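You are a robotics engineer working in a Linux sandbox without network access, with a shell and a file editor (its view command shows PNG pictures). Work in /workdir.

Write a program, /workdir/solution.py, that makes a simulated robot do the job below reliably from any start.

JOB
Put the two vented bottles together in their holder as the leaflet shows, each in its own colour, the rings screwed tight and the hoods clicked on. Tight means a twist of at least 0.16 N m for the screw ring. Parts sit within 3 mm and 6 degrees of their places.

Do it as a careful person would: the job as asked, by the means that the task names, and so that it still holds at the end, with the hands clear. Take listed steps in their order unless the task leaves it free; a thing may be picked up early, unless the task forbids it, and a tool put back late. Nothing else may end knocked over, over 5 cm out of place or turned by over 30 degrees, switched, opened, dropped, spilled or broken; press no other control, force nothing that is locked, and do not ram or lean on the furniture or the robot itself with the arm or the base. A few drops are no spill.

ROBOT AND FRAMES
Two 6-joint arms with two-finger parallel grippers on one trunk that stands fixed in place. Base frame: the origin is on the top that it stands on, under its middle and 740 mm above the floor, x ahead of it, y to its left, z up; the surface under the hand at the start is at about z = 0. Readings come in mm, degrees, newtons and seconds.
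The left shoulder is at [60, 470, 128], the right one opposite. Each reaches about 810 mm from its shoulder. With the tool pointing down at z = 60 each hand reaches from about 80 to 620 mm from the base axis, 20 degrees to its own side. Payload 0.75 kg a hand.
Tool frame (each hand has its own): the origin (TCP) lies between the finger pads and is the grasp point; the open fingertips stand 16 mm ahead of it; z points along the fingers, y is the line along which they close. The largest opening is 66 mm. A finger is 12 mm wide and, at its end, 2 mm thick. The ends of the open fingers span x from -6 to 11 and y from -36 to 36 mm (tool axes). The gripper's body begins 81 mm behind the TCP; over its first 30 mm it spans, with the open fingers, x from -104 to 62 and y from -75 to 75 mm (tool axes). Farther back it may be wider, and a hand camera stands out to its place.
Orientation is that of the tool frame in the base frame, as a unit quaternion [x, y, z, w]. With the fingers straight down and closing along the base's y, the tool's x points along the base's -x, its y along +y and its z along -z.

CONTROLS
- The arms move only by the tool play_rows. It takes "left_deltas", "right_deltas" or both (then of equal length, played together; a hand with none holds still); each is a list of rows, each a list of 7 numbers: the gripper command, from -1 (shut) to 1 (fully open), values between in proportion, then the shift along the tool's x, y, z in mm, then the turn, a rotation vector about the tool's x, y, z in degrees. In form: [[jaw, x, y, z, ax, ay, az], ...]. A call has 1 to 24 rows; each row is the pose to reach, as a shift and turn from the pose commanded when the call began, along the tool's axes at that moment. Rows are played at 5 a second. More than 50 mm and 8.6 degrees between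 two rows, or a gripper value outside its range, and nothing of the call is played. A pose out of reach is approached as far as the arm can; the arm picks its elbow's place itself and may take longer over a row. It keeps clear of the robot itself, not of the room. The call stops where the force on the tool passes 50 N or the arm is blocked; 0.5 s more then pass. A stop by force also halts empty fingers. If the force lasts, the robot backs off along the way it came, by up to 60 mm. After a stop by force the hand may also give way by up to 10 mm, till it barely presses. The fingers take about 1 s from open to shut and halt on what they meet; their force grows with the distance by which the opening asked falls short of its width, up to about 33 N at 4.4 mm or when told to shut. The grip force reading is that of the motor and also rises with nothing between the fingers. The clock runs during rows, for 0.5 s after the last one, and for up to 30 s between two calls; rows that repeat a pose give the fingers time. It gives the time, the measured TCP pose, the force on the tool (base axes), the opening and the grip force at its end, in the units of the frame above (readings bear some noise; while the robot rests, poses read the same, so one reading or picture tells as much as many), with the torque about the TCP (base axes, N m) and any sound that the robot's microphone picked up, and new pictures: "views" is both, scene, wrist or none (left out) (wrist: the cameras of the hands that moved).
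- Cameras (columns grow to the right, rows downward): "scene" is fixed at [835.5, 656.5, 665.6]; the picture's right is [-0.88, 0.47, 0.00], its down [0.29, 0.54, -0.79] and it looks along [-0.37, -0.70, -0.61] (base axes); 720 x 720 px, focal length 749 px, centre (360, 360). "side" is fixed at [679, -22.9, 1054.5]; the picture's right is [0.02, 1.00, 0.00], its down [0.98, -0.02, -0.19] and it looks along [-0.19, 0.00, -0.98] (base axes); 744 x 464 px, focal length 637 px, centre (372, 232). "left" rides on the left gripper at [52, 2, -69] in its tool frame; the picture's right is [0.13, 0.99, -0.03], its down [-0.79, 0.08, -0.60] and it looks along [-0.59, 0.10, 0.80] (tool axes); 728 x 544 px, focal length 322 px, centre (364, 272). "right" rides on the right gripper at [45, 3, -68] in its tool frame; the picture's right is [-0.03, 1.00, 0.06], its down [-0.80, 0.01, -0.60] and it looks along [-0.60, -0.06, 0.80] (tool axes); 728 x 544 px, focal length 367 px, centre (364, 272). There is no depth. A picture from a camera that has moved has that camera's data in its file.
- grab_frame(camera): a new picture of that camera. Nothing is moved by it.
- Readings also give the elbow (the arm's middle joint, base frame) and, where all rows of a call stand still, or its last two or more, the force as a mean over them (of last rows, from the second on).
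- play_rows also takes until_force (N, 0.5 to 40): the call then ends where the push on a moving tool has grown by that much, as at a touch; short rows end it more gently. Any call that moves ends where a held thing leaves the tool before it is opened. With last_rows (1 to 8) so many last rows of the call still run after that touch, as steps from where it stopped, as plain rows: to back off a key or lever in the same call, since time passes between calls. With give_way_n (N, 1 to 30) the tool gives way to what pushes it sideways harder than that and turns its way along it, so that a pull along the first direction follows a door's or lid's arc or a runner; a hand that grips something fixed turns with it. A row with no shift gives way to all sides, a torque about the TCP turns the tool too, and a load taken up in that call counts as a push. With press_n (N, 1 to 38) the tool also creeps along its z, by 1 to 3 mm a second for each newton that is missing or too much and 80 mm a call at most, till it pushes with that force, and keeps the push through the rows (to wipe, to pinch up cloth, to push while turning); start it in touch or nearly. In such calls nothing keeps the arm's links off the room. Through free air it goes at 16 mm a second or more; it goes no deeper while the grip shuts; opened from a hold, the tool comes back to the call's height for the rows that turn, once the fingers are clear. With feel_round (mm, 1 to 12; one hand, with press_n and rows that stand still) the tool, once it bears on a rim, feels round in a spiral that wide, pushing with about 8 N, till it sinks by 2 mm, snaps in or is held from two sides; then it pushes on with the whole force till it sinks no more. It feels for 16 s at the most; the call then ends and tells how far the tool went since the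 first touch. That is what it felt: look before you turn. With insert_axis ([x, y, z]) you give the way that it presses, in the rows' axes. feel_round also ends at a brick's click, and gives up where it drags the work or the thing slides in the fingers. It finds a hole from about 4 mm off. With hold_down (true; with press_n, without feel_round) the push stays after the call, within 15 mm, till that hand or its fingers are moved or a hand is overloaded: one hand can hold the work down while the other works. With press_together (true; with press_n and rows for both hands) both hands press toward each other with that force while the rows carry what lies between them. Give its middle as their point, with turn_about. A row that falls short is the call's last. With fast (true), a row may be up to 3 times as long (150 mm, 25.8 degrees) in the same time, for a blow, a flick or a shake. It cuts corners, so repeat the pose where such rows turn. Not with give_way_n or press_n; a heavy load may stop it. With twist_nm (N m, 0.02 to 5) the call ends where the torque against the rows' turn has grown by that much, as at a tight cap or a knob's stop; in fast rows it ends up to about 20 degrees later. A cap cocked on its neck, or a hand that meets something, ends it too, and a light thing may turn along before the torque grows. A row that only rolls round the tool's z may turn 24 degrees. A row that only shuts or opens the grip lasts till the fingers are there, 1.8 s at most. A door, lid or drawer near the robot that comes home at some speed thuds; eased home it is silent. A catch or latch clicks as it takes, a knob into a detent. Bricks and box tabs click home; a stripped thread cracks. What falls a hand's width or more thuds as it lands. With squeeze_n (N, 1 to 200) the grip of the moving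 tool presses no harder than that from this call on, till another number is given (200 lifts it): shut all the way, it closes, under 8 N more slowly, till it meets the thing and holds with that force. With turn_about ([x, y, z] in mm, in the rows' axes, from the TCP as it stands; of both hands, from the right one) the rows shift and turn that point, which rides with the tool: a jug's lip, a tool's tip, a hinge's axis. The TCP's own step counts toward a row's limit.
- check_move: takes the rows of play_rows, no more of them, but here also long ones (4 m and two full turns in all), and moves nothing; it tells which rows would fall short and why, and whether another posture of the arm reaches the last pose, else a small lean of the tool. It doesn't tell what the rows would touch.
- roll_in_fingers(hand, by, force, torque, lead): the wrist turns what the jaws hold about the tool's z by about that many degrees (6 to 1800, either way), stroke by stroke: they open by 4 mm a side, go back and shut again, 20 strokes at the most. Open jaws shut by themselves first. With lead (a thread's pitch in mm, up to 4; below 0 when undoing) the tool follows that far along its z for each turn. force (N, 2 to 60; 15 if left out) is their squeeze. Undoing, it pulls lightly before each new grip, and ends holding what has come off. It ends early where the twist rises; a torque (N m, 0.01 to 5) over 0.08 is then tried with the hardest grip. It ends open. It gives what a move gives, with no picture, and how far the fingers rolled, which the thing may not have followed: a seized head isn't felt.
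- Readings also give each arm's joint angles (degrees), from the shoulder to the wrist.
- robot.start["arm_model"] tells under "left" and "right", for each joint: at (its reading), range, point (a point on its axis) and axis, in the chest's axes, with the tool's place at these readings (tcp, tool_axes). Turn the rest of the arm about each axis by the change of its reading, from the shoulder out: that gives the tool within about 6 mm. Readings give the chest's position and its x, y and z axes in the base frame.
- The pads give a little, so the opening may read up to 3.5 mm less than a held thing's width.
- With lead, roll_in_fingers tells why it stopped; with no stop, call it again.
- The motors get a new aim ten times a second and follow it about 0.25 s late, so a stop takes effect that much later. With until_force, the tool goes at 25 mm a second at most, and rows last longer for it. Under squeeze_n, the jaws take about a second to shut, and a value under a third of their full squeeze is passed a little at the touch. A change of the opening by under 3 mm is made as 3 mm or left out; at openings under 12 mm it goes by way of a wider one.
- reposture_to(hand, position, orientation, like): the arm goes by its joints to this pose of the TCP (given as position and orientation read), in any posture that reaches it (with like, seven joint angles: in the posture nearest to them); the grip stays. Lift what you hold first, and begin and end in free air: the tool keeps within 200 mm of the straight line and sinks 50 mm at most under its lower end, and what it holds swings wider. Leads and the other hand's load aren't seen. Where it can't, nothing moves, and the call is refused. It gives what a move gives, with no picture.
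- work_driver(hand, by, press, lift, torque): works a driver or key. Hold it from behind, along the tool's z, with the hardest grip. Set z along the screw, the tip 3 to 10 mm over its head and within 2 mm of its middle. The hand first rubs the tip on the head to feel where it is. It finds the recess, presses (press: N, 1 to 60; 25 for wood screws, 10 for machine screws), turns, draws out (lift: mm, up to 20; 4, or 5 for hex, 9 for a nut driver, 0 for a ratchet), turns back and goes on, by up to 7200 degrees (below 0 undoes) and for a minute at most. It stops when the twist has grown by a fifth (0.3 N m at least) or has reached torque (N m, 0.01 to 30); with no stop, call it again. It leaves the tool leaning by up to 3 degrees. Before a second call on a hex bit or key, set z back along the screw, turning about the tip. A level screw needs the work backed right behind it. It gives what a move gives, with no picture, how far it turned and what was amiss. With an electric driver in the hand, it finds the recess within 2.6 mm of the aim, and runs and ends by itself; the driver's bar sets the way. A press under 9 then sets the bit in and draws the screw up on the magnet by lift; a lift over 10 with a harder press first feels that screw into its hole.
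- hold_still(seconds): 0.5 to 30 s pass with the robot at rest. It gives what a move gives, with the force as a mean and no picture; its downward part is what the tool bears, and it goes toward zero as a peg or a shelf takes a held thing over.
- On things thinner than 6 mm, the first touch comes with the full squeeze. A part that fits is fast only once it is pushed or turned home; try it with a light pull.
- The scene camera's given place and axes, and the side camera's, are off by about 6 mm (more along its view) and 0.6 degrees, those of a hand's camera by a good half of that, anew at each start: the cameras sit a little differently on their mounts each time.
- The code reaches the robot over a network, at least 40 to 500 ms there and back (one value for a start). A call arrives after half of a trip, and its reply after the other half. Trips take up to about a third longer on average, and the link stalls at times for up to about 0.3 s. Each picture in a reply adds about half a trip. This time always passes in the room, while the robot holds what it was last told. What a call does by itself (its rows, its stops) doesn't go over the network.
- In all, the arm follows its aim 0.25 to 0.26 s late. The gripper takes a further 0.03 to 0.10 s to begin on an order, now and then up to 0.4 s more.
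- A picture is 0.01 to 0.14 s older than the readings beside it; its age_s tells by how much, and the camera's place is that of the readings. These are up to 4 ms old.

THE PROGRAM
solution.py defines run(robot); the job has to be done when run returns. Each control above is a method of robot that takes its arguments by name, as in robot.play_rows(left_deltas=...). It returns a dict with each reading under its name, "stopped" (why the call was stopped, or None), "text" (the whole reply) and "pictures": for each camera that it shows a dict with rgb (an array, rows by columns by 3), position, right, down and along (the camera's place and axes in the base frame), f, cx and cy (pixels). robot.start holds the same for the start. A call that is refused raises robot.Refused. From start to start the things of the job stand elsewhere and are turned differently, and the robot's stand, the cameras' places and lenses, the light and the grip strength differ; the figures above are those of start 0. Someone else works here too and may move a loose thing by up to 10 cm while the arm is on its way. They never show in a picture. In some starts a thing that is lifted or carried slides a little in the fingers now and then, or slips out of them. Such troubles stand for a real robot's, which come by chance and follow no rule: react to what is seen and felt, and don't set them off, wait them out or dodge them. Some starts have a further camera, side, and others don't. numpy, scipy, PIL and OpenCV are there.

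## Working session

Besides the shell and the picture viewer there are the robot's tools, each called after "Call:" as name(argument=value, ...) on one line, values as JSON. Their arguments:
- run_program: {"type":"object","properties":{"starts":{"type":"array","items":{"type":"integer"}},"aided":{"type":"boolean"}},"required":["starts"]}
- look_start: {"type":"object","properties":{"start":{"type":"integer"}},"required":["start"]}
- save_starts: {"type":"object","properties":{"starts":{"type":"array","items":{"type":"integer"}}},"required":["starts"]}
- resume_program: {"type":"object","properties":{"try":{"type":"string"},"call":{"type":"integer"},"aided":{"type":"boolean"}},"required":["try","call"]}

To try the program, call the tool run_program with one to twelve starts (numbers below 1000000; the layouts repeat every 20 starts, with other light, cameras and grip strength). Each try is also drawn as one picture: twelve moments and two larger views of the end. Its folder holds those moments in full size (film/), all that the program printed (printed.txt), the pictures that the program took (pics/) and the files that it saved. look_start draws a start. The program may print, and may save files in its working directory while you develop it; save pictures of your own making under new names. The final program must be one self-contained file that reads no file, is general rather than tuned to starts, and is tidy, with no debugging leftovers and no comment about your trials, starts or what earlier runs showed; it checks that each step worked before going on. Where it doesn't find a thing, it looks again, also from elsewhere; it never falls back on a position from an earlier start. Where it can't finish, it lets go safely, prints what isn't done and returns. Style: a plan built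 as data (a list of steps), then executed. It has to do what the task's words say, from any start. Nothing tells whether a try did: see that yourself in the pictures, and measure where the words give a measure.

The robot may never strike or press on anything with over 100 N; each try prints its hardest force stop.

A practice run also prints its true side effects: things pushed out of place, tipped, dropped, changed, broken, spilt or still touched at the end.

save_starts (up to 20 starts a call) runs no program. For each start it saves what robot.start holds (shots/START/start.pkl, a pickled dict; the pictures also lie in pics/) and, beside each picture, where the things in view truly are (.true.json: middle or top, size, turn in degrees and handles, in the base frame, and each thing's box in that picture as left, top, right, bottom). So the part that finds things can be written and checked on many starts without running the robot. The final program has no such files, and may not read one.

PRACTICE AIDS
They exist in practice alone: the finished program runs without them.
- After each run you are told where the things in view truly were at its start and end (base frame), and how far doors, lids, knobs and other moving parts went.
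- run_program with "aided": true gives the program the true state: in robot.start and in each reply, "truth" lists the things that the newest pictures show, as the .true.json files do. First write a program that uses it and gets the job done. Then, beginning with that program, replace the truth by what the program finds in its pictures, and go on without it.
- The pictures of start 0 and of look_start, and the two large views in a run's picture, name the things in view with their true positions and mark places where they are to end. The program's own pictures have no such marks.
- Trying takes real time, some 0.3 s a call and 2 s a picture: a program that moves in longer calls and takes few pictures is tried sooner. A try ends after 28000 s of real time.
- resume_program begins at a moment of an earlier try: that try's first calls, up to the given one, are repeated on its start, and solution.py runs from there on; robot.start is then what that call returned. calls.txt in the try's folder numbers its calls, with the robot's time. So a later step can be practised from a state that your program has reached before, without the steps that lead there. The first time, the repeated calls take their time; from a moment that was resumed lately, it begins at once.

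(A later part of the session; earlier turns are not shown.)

```bash
cd /workdir && ls && wc -l src/*.py old/*.py dev/*.py
```

```text
__pycache__
build.sh
dev
old
pics
runs
shots
solution.py
src
start0
tr.py
v
   117 src/00_head.py
    59 src/10_kin.py
    99 src/20_shapes.py
   112 src/30_belief.py
   111 src/40_arm.py
   254 src/50_view.py
   265 src/60_world.py
    85 old/00_head.py
    57 old/10_kin.py
   156 old/20_arm.py
    16 dev/a2.py
    12 dev/b2.py
    19 dev/b3.py
    49 dev/boxfit.py
    26 dev/e1.py
    23 dev/e2.py
    29 dev/e3.py
    26 dev/e4.py
    19 dev/e5.py
    21 dev/e6.py
    13 dev/e7.py
    21 dev/e8.py
     7 dev/ed.py
    15 dev/fing.py
    30 dev/harness.py
    36 dev/kerr.py
    39 dev/kerr2.py
    20 dev/leaf.py
    48 dev/lib0.py
    17 dev/load.py
   142 dev/prof.py
    10 dev/show.py
    50 dev/t_shape.py
    31 dev/t_survey.py
  2034 total
```

```bash
cd /workdir && cat src/00_head.py src/10_kin.py src/20_shapes.py
```

```text
"""Puts two vented bottles together in their holder.

The hands' cameras are matched against the outlines of the known shapes. That gives the places of
the things and, at the same time, the errors of the arms. Lengths are in mm and angles in degrees.
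Poses are 4 x 4 matrices in the base frame, or stacks of them.
"""
import copy
import itertools
from dataclasses import dataclass

import cv2
import numpy as np
from scipy.spatial import cKDTree
from scipy.spatial.transform import Rotation


class Trouble(Exception):
    """A step did not work out."""


# ---------------------------------------------------------------- geometry

X, Y, Z = np.eye(3)
norm = np.linalg.norm


def unit(v):
    return v / np.maximum(norm(v, axis=-1, keepdims=True), 1e-9)


def ramp(value, zero, one):
    return np.clip((value - zero) / (one - zero), 0, 1)


def pose(rotation=np.eye(3), position=(0, 0, 0)):
    m = np.zeros(np.broadcast_shapes(np.shape(rotation)[:-2], np.shape(position)[:-1]) + (4, 4))
    m[..., :3, :3], m[..., :3, 3], m[..., 3, 3] = rotation, position, 1
    return m


def shift(v):
    return pose(position=v)


def rot(vector):
    """The rotation matrix of a rotation vector."""
    rotation = Rotation.from_rotvec(np.radians(vector).reshape(-1, 3))
    return rotation.as_matrix().reshape(np.shape(vector) + (3,))


def rotvec(m):
    return np.degrees(Rotation.from_matrix(m[..., :3, :3]).as_rotvec())


def spin(axis, degrees):
    return pose(rot(np.multiply.outer(degrees, axis)))


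def inv(m):
    back = m[..., :3, :3].swapaxes(-1, -2)
    return pose(back, -(back @ m[..., :3, 3:])[..., 0])


def apply(m, points):
    offset = m[..., :3, 3] if np.ndim(points) == 1 else m[..., None, :3, 3]
    return points @ m[..., :3, :3].swapaxes(-1, -2) + offset


def tilt(m):
    """The angle between a pose's z and straight up."""
    return np.degrees(np.arccos(np.clip(m[..., 2, 2], -1, 1)))


def bearing(v):
    return np.degrees(np.arctan2(v[..., 1], v[..., 0]))


def levelled(m):
    """The nearest pose whose z points straight up."""
    return pose(rot(unit(np.cross(m[:3, 2], Z)) * tilt(m)) @ m[:3, :3], m[:3, 3])


def nudged(m, step):
    """A pose shifted by the first half of a step and turned about its origin by the second."""
    return pose(rot(step[..., 3:]) @ m[:3, :3], m[:3, 3] + step[..., :3])


def gap(a, b):
    """The step that nudges pose a into pose b."""
    return np.r_[b[:3, 3] - a[:3, 3], rotvec(b[:3, :3] @ a[:3, :3].T)]


def squared_up(axes, position):
    """The pose that has these rounded axes."""
    u, _, v = np.linalg.svd(np.transpose(axes))
    return pose(u @ v, position)


def hinges(axes, pivots):
    """As columns, the twists of one degree about each axis."""
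    return np.radians(np.c_[np.cross(pivots, axes), axes]).T


def nudge_twists(frame, pivot):
    """As columns, the twists of a nudge in a frame's axes."""
    axes = frame[:3, :3].T
    return np.c_[np.c_[axes, np.zeros((3, 3))].T, hinges(axes, pivot)]


def grid(*ranges):
    return np.stack(np.meshgrid(*ranges, indexing="ij"), -1).reshape(-1, len(ranges)).astype(float)


def eased(count):
    return (1 - np.cos(np.linspace(0, np.pi, count + 1)[1:, None])) / 2


# ---------------------------------------------------------------- kinematics

class Chain:
    """A six-joint arm with a ball wrist. Its angles are zero with the arm stretched along x."""

    AXES = (Z, Y, Y, X, Y, X)
    TOOL = pose(np.array([-Z, Y, X]).T)

    def __init__(self, model, chest):
        self.real = [i for i, (low, high) in enumerate(model["range"]) if high > low]
        points, axes, at, ranges = (np.array(model[key])[self.real]
                                    for key in ("point", "axis", "at", "range"))
        self.shoulder = points[1] + chest
        self.upper, self.fore = norm(points[2] - points[1]), norm(points[4] - points[2])
        self.hand = norm(model["tcp"] - points[4])
        angles = self.solve(squared_up(model["tool_axes"], model["tcp"] + chest))
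        self.sign = np.sign((self.joints(angles)[0] * axes).sum(1))
        self.zero = angles - self.sign * at
        self.low, self.high = np.sort(ranges.T * self.sign + self.zero, 0)

    def from_reading(self, reading):
        return np.array(reading)[self.real] * self.sign + self.zero

    def to_reading(self, angles):
        reading = np.zeros(7)
        reading[self.real] = (angles - self.zero) * self.sign
        return reading.tolist()

    def frames(self, angles):
        """The frame at the far end of each link."""
        frame, frames = shift(self.shoulder), []
        lengths = (0, self.upper, self.fore, 0, 0, self.hand)
        for axis, angle, length in zip(self.AXES, np.moveaxis(angles, -1, 0), lengths):
            frame = frame @ spin(axis, angle) @ shift(X * length)
            frames.append(frame)
        return frames

    def joints(self, angles):
        """The axes of the joints, and a point on each."""
        frames = self.frames(angles)
        return (np.array([frame[:3, :3] @ axis for frame, axis in zip(frames, self.AXES)]),
                np.array([self.shoulder] + [frame[:3, 3] for frame in frames[:-1]]))

    def tool(self, angles):
        return self.frames(angles)[-1] @ self.TOOL

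    def solve(self, tool):
        """The angles that give a tool pose with the elbow up. If it is too far, the elbow is 0."""
        x, y, z = np.moveaxis(apply(tool, -Z * self.hand) - self.shoulder, -1, 0)
        cosine = (x * x + y * y + z * z - self.upper ** 2 - self.fore ** 2) / (2 * self.upper * self.fore)
        waist, elbow = np.arctan2(y, x), np.arccos(np.clip(cosine, -1, 1))
        lift = (np.arctan2(-z, np.hypot(x, y))
                - np.arctan2(self.fore * np.sin(elbow), self.upper + self.fore * np.cos(elbow)))
        forearm = spin(Z, np.degrees(waist)) @ spin(Y, np.degrees(lift + elbow))
        r = np.moveaxis(inv(forearm) @ tool @ inv(self.TOOL), (-2, -1), (0, 1))
        wrist = np.arctan2(r[1, 0], -r[2, 0]), np.arccos(np.clip(r[0, 0], -1, 1)), np.arctan2(r[0, 1], r[0, 2])
        return np.degrees(np.stack([waist, lift, elbow, *wrist], -1))


# ---------------------------------------------------------------- shapes

CIRCLE = apply(spin(Z, np.arange(0.1, 360, 7.5)), X)


class Piece:
    """A convex solid: a profile of (radius, height) turned about z, and pulled apart by a stretch.

    A bore (radius, floor) hollows it from above. A backdrop never hides another piece.
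    """

    def __init__(self, *profile, tint=None, stretch=(0, 0), place=np.eye(4), bore=None, backdrop=False):
        self.tint, self.stretch, self.bore, self.backdrop = tint, stretch, bore, backdrop
        self.into = inv(place)
        self.points = apply(place, np.concatenate(
            [CIRCLE * radius + np.sign(CIRCLE) * (*stretch, 0) + Z * height for radius, height in profile]))
        corners = np.array([(0, profile[0][1]), *profile, (0, profile[-1][1])], float)
        self.normals = unit(np.diff(corners, axis=0)[:, ::-1] * (1, -1))
        self.offsets = (self.normals * corners[:-1]).sum(1)

    def distance(self, points):
        local = apply(self.into, points)
        radius, height = norm(np.maximum(abs(local[:, :2]) - self.stretch, 0), axis=1), local[:, 2]
        distance = (self.normals @ [radius, height] - self.offsets[:, None]).max(0)
        if self.bore:
            distance = np.maximum(distance, np.minimum(self.bore[0] - radius, height - self.bore[1]))
        return distance


class Border:
    """A circle (radius, height) where a tint begins, on a face with the given outward direction."""

    def __init__(self, at, toward, outward, tint=None, centre=(0, 0, 0)):
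        self.tint = tint
        self.points = CIRCLE * at[0] + Z * at[1] + centre
        self.toward = CIRCLE * toward[0] + Z * toward[1]
        self.outward = CIRCLE * outward[0] + Z * outward[1]


class Shape:
    """A kind of thing at its nominal size, with the tilts at which it can rest on a table."""

    def __init__(self, name, pieces, borders=(), rests=(0,), scales=True):
        self.name, self.pieces, self.borders, self.rests, self.scales = name, pieces, borders, rests, scales
        self.points = np.concatenate([piece.points for piece in pieces])
        self.height = self.points[:, 2].max()
        self.middle = Z * self.height / 2
        self.extent = norm(self.points - self.middle, axis=1).max()
        self.radius = norm(self.points[:, :2], axis=1).max()
        self.round = not any(any(piece.stretch) for piece in pieces)

    def attitudes(self, rests):
        """The ways in which it can rest on z = 0 with its middle over the origin."""
        for rest in rests:
            yaws = np.arange(0, 360, 15 if rest % 180 else 360) if self.round else np.arange(50, 131, 4)
            lying = spin(Y, rest) @ shift(-self.middle)
            yield from spin(Z, yaws) @ shift(-Z * apply(lying, self.points)[:, 2].min()) @ lying


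TRAY_FLOOR, TRAY_RIM, WELL_OFFSET, WELL_WALL = 3.5, 11.0, 57.0, 29.2
SOCKET = (0, 50, 0)
LEAFLET_FACE = shift(-Y * 96) @ spin(X, 65) @ shift(Y * 155)

BOTTLE = Shape("bottle", [Piece((24, 0), (26.7, 3), (26.7, 75), (21.2, 86), tint="clear"),
                          Piece((21.2, 86), (21.2, 99), tint="clear")],
               [Border((27, 64.5), (0, 1), (1, 0)), Border((27, 76), (0, -1), (1, 0))], rests=(0, 90, 180))
VENT = Shape("vent", [Piece((3.7, 0), (3.7, 66.5)), Piece((15.6, 66.5), (17, 71.5)),
                      Piece((21, 71.5), (21, 74)), Piece((11, 74), (11, 84), (10, 85.6))],
             rests=(0, 76, 86, 134, 180))
TEAT = Shape("teat", [Piece((21, 0), (21, 2.5)), Piece((16.6, 2.5), (16.6, 11), (13.8, 15.7), (6.1, 23)),
                      Piece((6.1, 23), (6.1, 35), (4.2, 38.5), (0.5, 40))], rests=(0, 113))
RING = Shape("ring", [Piece((26.3, 0), (26.3, 15.5), (22.7, 21), bore=(17, -99))],
             [Border((17, 21), (1, 0), (0, 1)), Border((23, 0), (1, 0), (0, -1))], rests=(0, 90, 180))
HOOD = Shape("hood", [Piece((25.2, 0), (24.8, 10), (24.2, 17), (23.1, 23), (21.5, 28), (18.7, 33),
                            (14.9, 36.4), (7, 39.3), (0.5, 40))], rests=(0, 100, 140, 180))
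HOLDER = Shape("holder", [Piece((3, 0), (3, 6), stretch=(102, 45), backdrop=True)]
               + [Piece((30.6, 6), (30.6, 32), place=shift(X * x), bore=(27.6, 8), tint="clear")
                  for x in (-WELL_OFFSET, WELL_OFFSET)])
TRAY = Shape("tray", [Piece((12, 0), (14, TRAY_RIM), stretch=(126, 86), bore=(11, TRAY_FLOOR), backdrop=True),
                      Piece((7, 3), (7, 49), place=shift(SOCKET), tint="clear")])
LEAFLET = Shape("leaflet", [Piece((1, 0), (1, 2), stretch=(209, 95), backdrop=True),
                            Piece((1, -2), (1, 0), stretch=(209, 135), place=LEAFLET_FACE, backdrop=True)],
                scales=False)

OPEN, TIP, PAD = 66.0, 16.4, 4.0  # widest opening, z of the fingertips, x of the middle of the pads
# Cuts through a finger: z, least x, greatest x, thickness.
FINGER = np.array([(TIP, -1.3, 8.6, 2), (-42, -11, 23.5, 15), (-58, -14, 38, 36), (-81, -14, 44, 42)])
# Balls that cover the gripper's body, the box on its back and the wrist: x, y, z, radius.
PALM = np.array([*((x, y, -102, 23) for x in (-10, 15, 40) for y in (-54, -27, 0, 27, 54)),
                 (-55, 0, -125, 30), (-85, 0, -115, 36), (0, 0, -145, 38), (0, 0, -190, 38)], float)


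def finger_cuts(opening, sign, z):
    """For each z, six points round one finger, in the tool frame."""
    low, high, thick = (np.interp(-z, -FINGER[:, 0], column) for column in FINGER.T[1:])
    return np.stack([np.c_[x, sign * (opening / 2 + y), z]
                     for x in (low, (low + high) / 2, high) for y in (0 * thick, thick)], 1)
```

```bash
cd /workdir && cat src/30_belief.py src/40_arm.py src/50_view.py
```

```text
# ---------------------------------------------------------------- what is known

class Belief:
    """All unknown errors: their best values, and their mean and covariance before the newest look."""

    def __init__(self):
        self.value, self.mean, self.covariance = np.zeros(0), np.zeros(0), np.zeros((0, 0))

    def add(self, spread):
        block = np.arange(len(self.value), len(self.value) + len(spread))
        self.value, self.mean, self.covariance = (
            np.pad(array, (0, len(spread))) for array in (self.value, self.mean, self.covariance))
        self.forget(block, spread)
        return block

    def forget(self, block, spread):
        """Drops what pictures told about these unknowns, but keeps their values as a first guess."""
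        self.mean[block] = self.covariance[block] = self.covariance[:, block] = 0
        self.loosen(block, spread)

    def restart(self, block, spread):
        self.value[block] = 0
        self.forget(block, spread)

    def loosen(self, block, spread):
        self.covariance[block, block] += np.square(spread)

    def posterior(self, information):
        covariance = np.linalg.solve(np.eye(len(self.value)) + self.covariance @ information, self.covariance)
        return (covariance + covariance.T) / 2

    def improve(self, information, pull):
        self.value = self.mean + self.posterior(information) @ (pull + information @ (self.value - self.mean))

    def accept(self, information):
        self.mean, self.covariance = self.value.copy(), self.posterior(information)


class Thing:
    """A thing, at an uncertain pose on its parent: the table, the holder or an arm."""

    def __init__(self, world, shape, tint):
        self.world, self.shape, self.tint = world, shape, tint
        self.block = world.belief.add(np.zeros(6))
        self.parent = self.anchor = None
        self.seen = False

    def __str__(self):
        return self.shape.name if self.tint == "pale" else f"{self.tint} {self.shape.name}"

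    def attach(self, parent, at, spread):
        self.parent, self.anchor, self.seen = parent, inv(parent.pose) @ at, True
        self.world.belief.restart(self.block, spread)

    @property
    def scale(self):
        return self.world.scale if self.shape.scales else 1.0

    @property
    def local(self):
        middle = shift(self.shape.middle)
        return nudged(self.anchor @ middle, self.world.belief.value[self.block]) @ inv(middle)

    @property
    def pose(self):
        return self.parent.pose @ self.local

    @property
    def middle(self):
        return apply(self.pose, self.shape.middle * self.scale)

    def points(self, at):
        return apply(at, self.shape.points * self.scale)

    def twists(self):
        """How each unknown moves it."""
        twists = self.parent.twists()
        twists[:, self.block] = nudge_twists(self.parent.pose, apply(self.pose, self.shape.middle))
        return twists

    def distance(self, points, cutoff=70.0):
        """How far points lie from it; all that is farther than the cutoff counts as that far."""
        local = apply(inv(self.pose), points) / self.scale
        near = np.square(local - self.shape.middle).sum(-1) < (self.shape.extent + cutoff) ** 2
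        distance = np.full(near.shape, cutoff)
        if near.any():
            distance[near] = np.min([piece.distance(local[near]) for piece in self.shape.pieces], 0) * self.scale
        return distance


class Table:
    """The level top on which everything stands."""

    SPREAD = (7.0,)

    def __init__(self, belief):
        self.belief, self.block = belief, belief.add(self.SPREAD)

    @property
    def height(self):
        return self.belief.value[self.block[0]]

    @property
    def pose(self):
        return shift(Z * self.height)

    def twists(self):
        twists = np.zeros((6, len(self.belief.value)))
        twists[2, self.block] = 1
        return twists


# ---------------------------------------------------------------- arms

DOWN = spin(Y, 180)
ROLL = np.eye(6)[5]


def pointing(position, toward, lean=0.0, roll=0.0):
    """A tool pose with the fingers leaning from straight down toward a heading."""
    return shift(position) @ spin(Z, toward) @ spin(Y, -lean) @ DOWN @ spin(Z, roll)


def camera_pose(picture):
    return squared_up([picture["right"], picture["down"], picture["along"]], picture["position"])


class Arm:
    """One arm. It speaks of true poses, and makes up for its joints' offsets, sag and friction."""

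    # Spread of the lasting errors: joint offsets, the pose of the foot, the pose of the camera.
    SPREAD = (1.2, 1, 1, 3, 2.5, 3, 4, 4, 4, 0.3, 0.3, 0.3, 4, 4, 4, 0.3, 0.3, 0.3)
    WOBBLE = (0.03, 0.05, 0.06, 0.1, 0.1, 0.1)  # what the joint offsets change by with posture
    STIFFNESS = np.radians([43, 265, 227, 78, 37, 10.4])  # N m for each degree

    def __init__(self, robot, side, belief):
        self.robot, self.side, self.belief = robot, side, belief
        self.chain = Chain(robot.start["arm_model"][side], np.array(robot.start["chest position"]))
        self.low = np.maximum(self.chain.low + 5, [-150, -150, 16, -165, 12, -180])
        self.high = np.minimum(self.chain.high - 5, [150, 20, 150, 165, 120, 180])
        self.block = belief.add(self.SPREAD)
        self.wobbles = itertools.cycle([belief.add(self.WOBBLE) for _ in range(8)])
        self.wobble = next(self.wobbles)
        self.trim, self.white = np.zeros((2, 6)), np.ones(3, np.float32)
        self.opening, self.held, self.heard = OPEN, None, ""
        self.note(robot.start)
        self.mount = inv(self.chain.tool(self.angles)) @ camera_pose(robot.start["pictures"][side])
        self.aim, self.aim_known = self.angles - self.band(self.angles).mean(0), False

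    def note(self, reply):
        self.reply = reply
        self.heard += "".join(line for line in reply["text"].splitlines() if "heard" in line)
        read = pose(Rotation.from_quat(self.reading("orientation")).as_matrix(), self.reading("position"))
        told, solved = self.chain.from_reading(self.reading("joint angles")), self.chain.solve(read)
        self.angles = solved if abs(solved - told).max() < 1.5 else told

    def reading(self, name):
        return self.reply[f"{self.side}_{name}"]

    def photograph(self):
        picture = self.robot.grab_frame(camera=self.side)["pictures"][self.side]
        self.angles = self.chain.solve(camera_pose(picture) @ inv(self.mount))
        self.wobble = next(self.wobbles)
        self.belief.restart(self.wobble, self.WOBBLE)
        return picture

    @property
    def offsets(self):
        return self.belief.value[self.block[:6]] + self.belief.value[self.wobble]

    @property
    def foot(self):
        shoulder = shift(self.chain.shoulder)
        return nudged(shoulder, self.belief.value[self.block[6:12]]) @ inv(shoulder)

    def tool_at(self, angles):
        return self.foot @ self.chain.tool(angles + self.offsets)

    @property
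    def pose(self):
        return self.tool_at(self.angles)

    @property
    def camera(self):
        return self.pose @ nudged(self.mount, self.belief.value[self.block[12:]])

    def twists(self):
        """How each unknown moves the tool."""
        twists, foot = np.zeros((6, len(self.belief.value))), self.foot
        axes, pivots = self.chain.joints(self.angles + self.offsets)
        twists[:, self.block[:6]] = twists[:, self.wobble] = hinges(axes @ foot[:3, :3].T, apply(foot, pivots))
        twists[:, self.block[6:12]] = nudge_twists(np.eye(4), apply(foot, self.chain.shoulder))
        return twists

    def camera_twists(self):
        twists = self.twists()
        twists[:, self.block[12:]] = nudge_twists(self.pose, self.camera[:3, 3])
        return twists

    def angles_for(self, tool):
        return self.chain.solve(inv(self.foot) @ tool) - self.offsets

    def allows(self, angles):
        return ((angles > self.low) & (angles < self.high)).all(-1)

    def body(self, angles, opening):
        """Centres and radii of balls that cover the fingers, the hand and the links."""
        cuts = np.array([TIP, 11, 5, -2, -10, -20, -30, -42, -50, -58, -70, -81])
        fingers = np.reshape([finger_cuts(opening, sign, cuts) for sign in (-1, 1)], (-1, 3))
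        frames = [self.foot @ frame for frame in self.chain.frames(angles + self.offsets)]
        link = np.outer(np.arange(0, -240, -30), X)
        centres = [apply(frames[5] @ Chain.TOOL, np.r_[fingers, PALM[:, :3]]),
                   apply(frames[2], link - X * 30), apply(frames[1], link)]
        return np.concatenate(centres, -2), np.r_[np.zeros(len(fingers)), PALM[:, 3], np.full(2 * len(link), 36)]

    def band(self, angles):
        """Where the joints come to rest against their aim, after rising (row 0) or falling (row 1)."""
        upper, fore = np.cos(np.radians([angles[1], angles[1] + angles[2]]))
        load = upper + fore
        return self.trim + [[-0.28, 0.54 * load - 0.45, 0.15 * fore, -0.2, -0.1, -0.2],
                            [0.25, 1.3 * load - 0.15, 1.15 * fore, 0.15, 0.3, 0.2]]


# ---------------------------------------------------------------- pictures

# For each colour: its hue, the half-width of its hues, and its least saturation.
HUES = {"blue": (222, 18, 0.4), "latex": (40, 16, 0.22), "teal": (172, 22, 0.3), "orange": (20, 14, 0.42)}
SIGHT = 520.0  # how far from a camera things are sought and judged
WAYS = apply(spin(Z, np.arange(0, 360, 22.5)), X)[:, :2].astype(np.float32)


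def sample(image, pixels):
    """The image's values at pixels (..., 2), interpolated."""
    rows = pixels.reshape(-1, pixels.shape[-2], 2).astype(np.float32)
    values = cv2.remap(image, rows, None, cv2.INTER_LINEAR, borderMode=cv2.BORDER_REPLICATE)
    return values.reshape(pixels.shape[:-1] + image.shape[2:])


@dataclass
class Outline:
    """Points where a tint should end in a picture, with the outward direction in that picture."""

    tint: str
    points: np.ndarray
    normals: np.ndarray

    def only(self, keep):
        return Outline(self.tint, self.points[keep], self.normals[keep])


class Silhouette:
    """The polygon that a convex solid fills in a picture."""

    def __init__(self, view, owner, points, tint, backdrop=False):
        self.view, self.owner, self.tint, self.backdrop = view, owner, tint, backdrop
        self.distance = norm(points.mean(0) - view.camera[:3, 3])
        pixels, _ = view.project(points)
        order = cv2.convexHull(pixels.astype(np.float32), returnPoints=False)[:, 0]
        order = np.r_[order, order[0]]
        self.corners, self.pixels = points[order], pixels[order]
        self.normals = unit(np.diff(self.pixels, axis=0)[:, ::-1] * (1, -1))
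        self.offsets = (self.normals * self.pixels[:-1]).sum(1)
        self.low, self.high = self.pixels.min(0) - 4, self.pixels.max(0) + 4

    def covers(self, pixels, margin):
        return (pixels @ self.normals.T - self.offsets).max(1) < margin

    def outline(self):
        lengths = norm(np.diff(self.corners if self.backdrop else self.pixels, axis=0), axis=1)
        ends = np.r_[0, np.cumsum(lengths)]
        along = np.arange(0.01, ends[-1], max(4, ends[-1] / (200 if self.backdrop else 80)))
        side = np.searchsorted(ends, along) - 1
        part = ((along - ends[side]) / lengths[side])[:, None]
        return Outline(self.tint, self.corners[side] * (1 - part) + self.corners[side + 1] * part,
                       self.normals[side])


class View:
    """A picture from a hand's camera, with the state of both arms when it was taken."""

    def __init__(self, arm, other):
        picture = arm.photograph()
        self.arm, self.other = copy.copy(arm), copy.copy(other)
        self.raw, self.focal = picture["rgb"], picture["f"]
        self.centre = np.array([picture["cx"], picture["cy"]]) - 0.5
        self.size = np.array(self.raw.shape[1::-1])
        self.develop()
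        self.aim()

    def develop(self):
        self.rgb = cv2.GaussianBlur(self.raw.astype(np.float32), (0, 0), 0.6) / self.arm.white
        self.hsv = cv2.split(cv2.cvtColor(self.rgb / 255, cv2.COLOR_RGB2HSV))
        self.tints, self.fringes = {}, {}

    def aim(self):
        self.camera = self.arm.camera

    def project(self, points):
        local = (points - self.camera[:3, 3]) @ self.camera[:3, :3]
        depth = np.maximum(local[..., 2:], 3)
        return local[..., :2] / depth * self.focal + self.centre, depth[..., 0]

    def shows(self, pixels, free):
        column, row = np.moveaxis(np.clip(pixels, 0, self.size - 1).astype(int), -1, 0)
        return free[row, column]

    def tint(self, name):
        """How well each pixel has a tint, from 0 to 1."""
        if name not in self.tints:
            hue, saturation, value = self.hsv
            if name in HUES:
                centre, width, least = HUES[name]
                match = (ramp(abs((hue - centre + 180) % 360 - 180), width + 10, width)
                         * ramp(saturation, least - 0.12, least) * ramp(value, 0.08, 0.16))
            elif name == "dark":
                match = ramp(value, 0.45, 0.3)
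            else:
                warmth = (self.rgb[..., 0] - self.rgb[..., 2]) / (255 * value + 10)
                match = ramp(warmth, 0.24, 0.14) * ramp(saturation, 0.5, 0.38) * ramp(value, 0.08, 0.16)
            self.tints[name] = match
        return self.tints[name]

    def fringe(self, tint, slack):
        """For each outward direction and each cell of slack pixels, how well a tint ends near there."""
        if (tint, slack) not in self.fringes:
            across, down = (cv2.Sobel(self.rgb, -1, *order, scale=0.25) for order in ((1, 0), (0, 1)))
            xx, xy, yy = (np.einsum("ijk,ijk->ij", a, b) for a, b in ((across, across), (across, down), (down, down)))
            layers, match, cell = [], self.tint(tint), np.ones((slack + 1, slack + 1), np.uint8)
            for x, y in WAYS:
                along = np.maximum(x * x * xx + 2 * x * y * xy + y * y * yy, 0)
                edge = ramp(np.sqrt(along) - np.sqrt(abs(xx + yy - along)), 3, 14)
                step = np.rint([2.2 * y, 2.2 * x]).astype(int)
                edge *= np.roll(match, step, (0, 1)) * (1 - 0.5 * np.roll(match, -2 * step, (0, 1)))
                layers.append(cv2.GaussianBlur(cv2.dilate(edge, cell)[::slack, ::slack], (3, 3), 0.7))
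            self.fringes[tint, slack] = np.array(layers, np.float16)
        return self.fringes[tint, slack]

    def busy(self, points, radius, tint, slack, free):
        """Whether a tint ends anywhere within a radius of each point."""
        edges = cv2.blur(self.fringe(tint, slack).astype(np.float32).max(0) * free[::slack, ::slack], (9, 9)) > 0.15
        apart = cv2.distanceTransform((~edges).astype(np.uint8), cv2.DIST_L2, 3).clip(0, 1e4) * slack
        pixels, depth = self.project(points)
        nearest = np.clip(pixels, 0, self.size - 1)
        off = (sample(apart, nearest / slack) + norm(pixels - nearest, axis=1)) * depth / self.focal
        return (off < radius) & (depth > 20) & (norm(points - self.camera[:3, 3], axis=1) < SIGHT + radius / 2)

    def match(self, outline, points, slack, free):
        """How well an outline fits at each of many sets of points, and how much of it shows there."""
        pixels, _ = self.project(points)
        column, row = np.moveaxis(np.clip(pixels, 0, self.size - slack).round().astype(int), -1, 0)
        way = np.rint(bearing(outline.normals) / 22.5).astype(int) % 16
        shown = free[row, column]
        fringe = self.fringe(outline.tint, slack)[way, (row + slack // 2) // slack, (column + slack // 2) // slack]
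        return (fringe.astype(np.float32) * shown).mean(-1), shown.mean(-1)

    def silhouettes(self, thing, at):
        solids = [(piece, apply(at, piece.points * thing.scale)) for piece in thing.shape.pieces]
        pixels, depth = self.project(np.concatenate([points for _, points in solids]))
        ahead = pixels[depth > 15]
        if len(ahead) < 0.7 * len(pixels) or (ahead.max(0) < 0).any() or (ahead.min(0) > self.size).any():
            return []
        return [Silhouette(self, thing, self.cropped(points), piece.tint or thing.tint, piece.backdrop)
                for piece, points in solids]

    def cropped(self, points):
        """The corners of that part of a convex solid which lies ahead of the camera."""
        depth = (points - self.camera[:3, 3]) @ self.camera[:3, 2] - 40
        ahead, behind = np.flatnonzero(depth > 0), np.flatnonzero(depth <= 0)
        if not len(behind) or not len(ahead):
            return points
        a, b = grid(ahead[::6], behind[::6]).astype(int).T
        return np.r_[points[ahead], points[a] + (points[b] - points[a]) * (depth[a] / (depth[a] - depth[b]))[:, None]]

    def free(self, silhouettes=()):
        """The pixels, away from the frame, that show neither the robot nor one of these silhouettes."""
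        mask = np.pad(np.ones(self.size[::-1] - 14, np.uint8), 7)
        fingers = [Silhouette(self, None, cuts[i:i + 2].reshape(-1, 3), "dark") for sign in (-1, 1)
                   for cuts in [apply(self.arm.pose, finger_cuts(self.arm.reading("width"), sign, FINGER[:, 0]))]
                   for i in range(2)]
        for silhouette in [*fingers, *silhouettes]:
            polygon = np.clip(silhouette.pixels, -20000, 20000).astype(np.int32)
            cv2.fillPoly(mask, [polygon], 0)
            cv2.polylines(mask, [polygon], True, 0, 9 if silhouette in fingers else 3)
        centres, radii = self.other.body(self.other.angles, self.other.reading("width"))
        for pixel, depth, radius in zip(*self.project(centres), radii):
            if depth > 60:
                cv2.circle(mask, pixel.astype(int).tolist(), int(max(radius, 4) * self.focal / depth), 0, -1)
        return mask > 0

    def outlines(self, thing, at, silhouettes):
        """For each tint, the outline of a thing that the silhouettes leave in sight, and its share."""
        own = [silhouette for silhouette in silhouettes if silhouette.owner is thing]
        lines = [(silhouette, silhouette.outline()) for silhouette in own]
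        lines += [(None, self.border(border, thing, at)) for border in thing.shape.borders if own]
        kept = {}
        for source, line in lines:
            if not len(line.points):
                continue
            pixels, _ = self.project(line.points)
            inner, hidden = np.zeros((2, len(pixels)), bool)
            low, high, base = pixels.min(0), pixels.max(0), source or own[0]
            for other in silhouettes:
                if other is source or (other.low > high).any() or (other.high < low).any():
                    continue
                if other.owner is thing:
                    if source and other.backdrop <= source.backdrop:
                        inner |= other.covers(pixels, 1)
                elif not other.backdrop and (base.backdrop or other.distance < base.distance
                                             or line.tint in (other.tint, "clear")):
                    hidden |= other.covers(pixels, 3)
            kept.setdefault(line.tint, []).append((line.points[~inner], line.normals[~inner], hidden[~inner]))
        merged = {tint: [np.concatenate(arrays) for arrays in zip(*parts)] for tint, parts in kept.items()}
        return {tint: (Outline(tint, points, normals).only(~hidden), len(points))
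                for tint, (points, normals, hidden) in merged.items()}

    def filling(self, thing):
        """How well points inside a thing's solid pieces have its tint."""
        points = [(s.outline().points + 1.5 * s.corners.mean(0)) / 2.5
                  for s, piece in zip(self.silhouettes(thing, thing.pose), thing.shape.pieces)
                  if s.tint == thing.tint and (piece.backdrop or not piece.bore)]
        if not points:
            return []
        pixels = self.project(np.concatenate(points))[0]
        return sample(self.tint(thing.tint), pixels)[self.shows(pixels, self.free())]

    def border(self, border, thing, at):
        points = apply(at, border.points * thing.scale)
        pixels, _ = self.project(points)
        normals = unit((np.roll(pixels, 1, 0) - np.roll(pixels, -1, 0))[:, ::-1] * (1, -1))
        inside, _ = self.project(points + border.toward @ at[:3, :3].T)
        normals *= np.sign((normals * (pixels - inside)).sum(1, keepdims=True))
        facing = (unit(self.camera[:3, 3] - points) * (border.outward @ at[:3, :3].T)).sum(1) > 0.15
        return Outline(border.tint or thing.tint, points, normals).only(facing)

    def fingertips(self):
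        """The ends and the far edges of the pads."""
        points, normals, tool = [], [], self.arm.pose
        for sign in (-1, 1):
            near, far, back = ([x, sign * self.arm.reading("width") / 2, z]
                               for z, x in (FINGER[0, [0, 2]], FINGER[0, :2], FINGER[1, :2]))
            for edge, third in ((np.linspace(near, far, 16)[2:-2], back), (np.linspace(far, back, 24)[1:-6], near)):
                pixels, _ = self.project(apply(tool, np.array([edge[0], edge[-1], third])))
                normal = unit((pixels[1] - pixels[0])[::-1] * (1, -1))
                points.append(apply(tool, edge))
                normals.append(np.tile(normal * np.sign(normal @ (pixels[0] - pixels[2])), (len(edge), 1)))
        return Outline("dark", np.concatenate(points), np.concatenate(normals))

    def measure(self, outline, reach):
        """How far outward of each outline point its tint truly ends, and how distinctly."""
        pixels, _ = self.project(outline.points)
        steps = np.arange(-reach - 4, reach + 4.1, 0.5)
        probes = pixels[:, None] + outline.normals[:, None] * steps[:, None]
        aside = outline.normals[:, None, ::-1] * (1, -1)
        colours = (sample(self.rgb, probes + aside * 0.7) + sample(self.rgb, probes - aside * 0.7)) / 2
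        match, slope = sample(self.tint(outline.tint), probes), np.zeros(probes.shape[:2])
        slope[:, 2:-2] = norm(colours[:, 4:] - colours[:, :-4], axis=2)
        i, rows = np.arange(8, len(steps) - 8), np.arange(len(pixels))
        inside, outside = (match[:, i - 3] + match[:, i - 5]) / 2, (match[:, i + 5] + match[:, i + 8]) / 2
        peak = (slope[:, i] >= slope[:, i - 1]) & (slope[:, i] >= slope[:, i + 1])
        merit = peak * np.sqrt(slope[:, i]) * inside * (1 - 0.7 * outside) * np.exp(-0.5 * (steps[i] / reach) ** 2)
        best = merit.argmax(1)
        before, top, after = (slope[rows, i[best] + k] for k in (-1, 0, 1))
        fine = np.clip(0.25 * (before - after) / np.minimum(before - 2 * top + after, -1e-6), -0.5, 0.5)
        edge = probes[rows, i[best], None]
        skew = norm(sample(self.rgb, edge + aside) - sample(self.rgb, edge - aside), axis=2)[:, 0] / (top + 1)
        contrast = norm(colours[rows, i[best] - 4] - colours[rows, i[best] + 4], axis=1)
        quality = (peak * inside * (1 - outside * (0.7 if outline.tint == "pale" else 0.1)))[rows, best]
        return steps[i[best]] + fine, quality * ramp(contrast, 8, 20) * ramp(skew, 0.7, 0.35)

    def wrenches(self, outline):
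        """How many pixels outward each outline point goes for each entry of a twist."""
        pixels, depth = self.project(outline.points)
        local = np.c_[outline.normals * self.focal, -(outline.normals * (pixels - self.centre)).sum(1)]
        gain = local / depth[:, None] @ self.camera[:3, :3].T
        return np.c_[gain, np.cross(outline.points, gain)]
```

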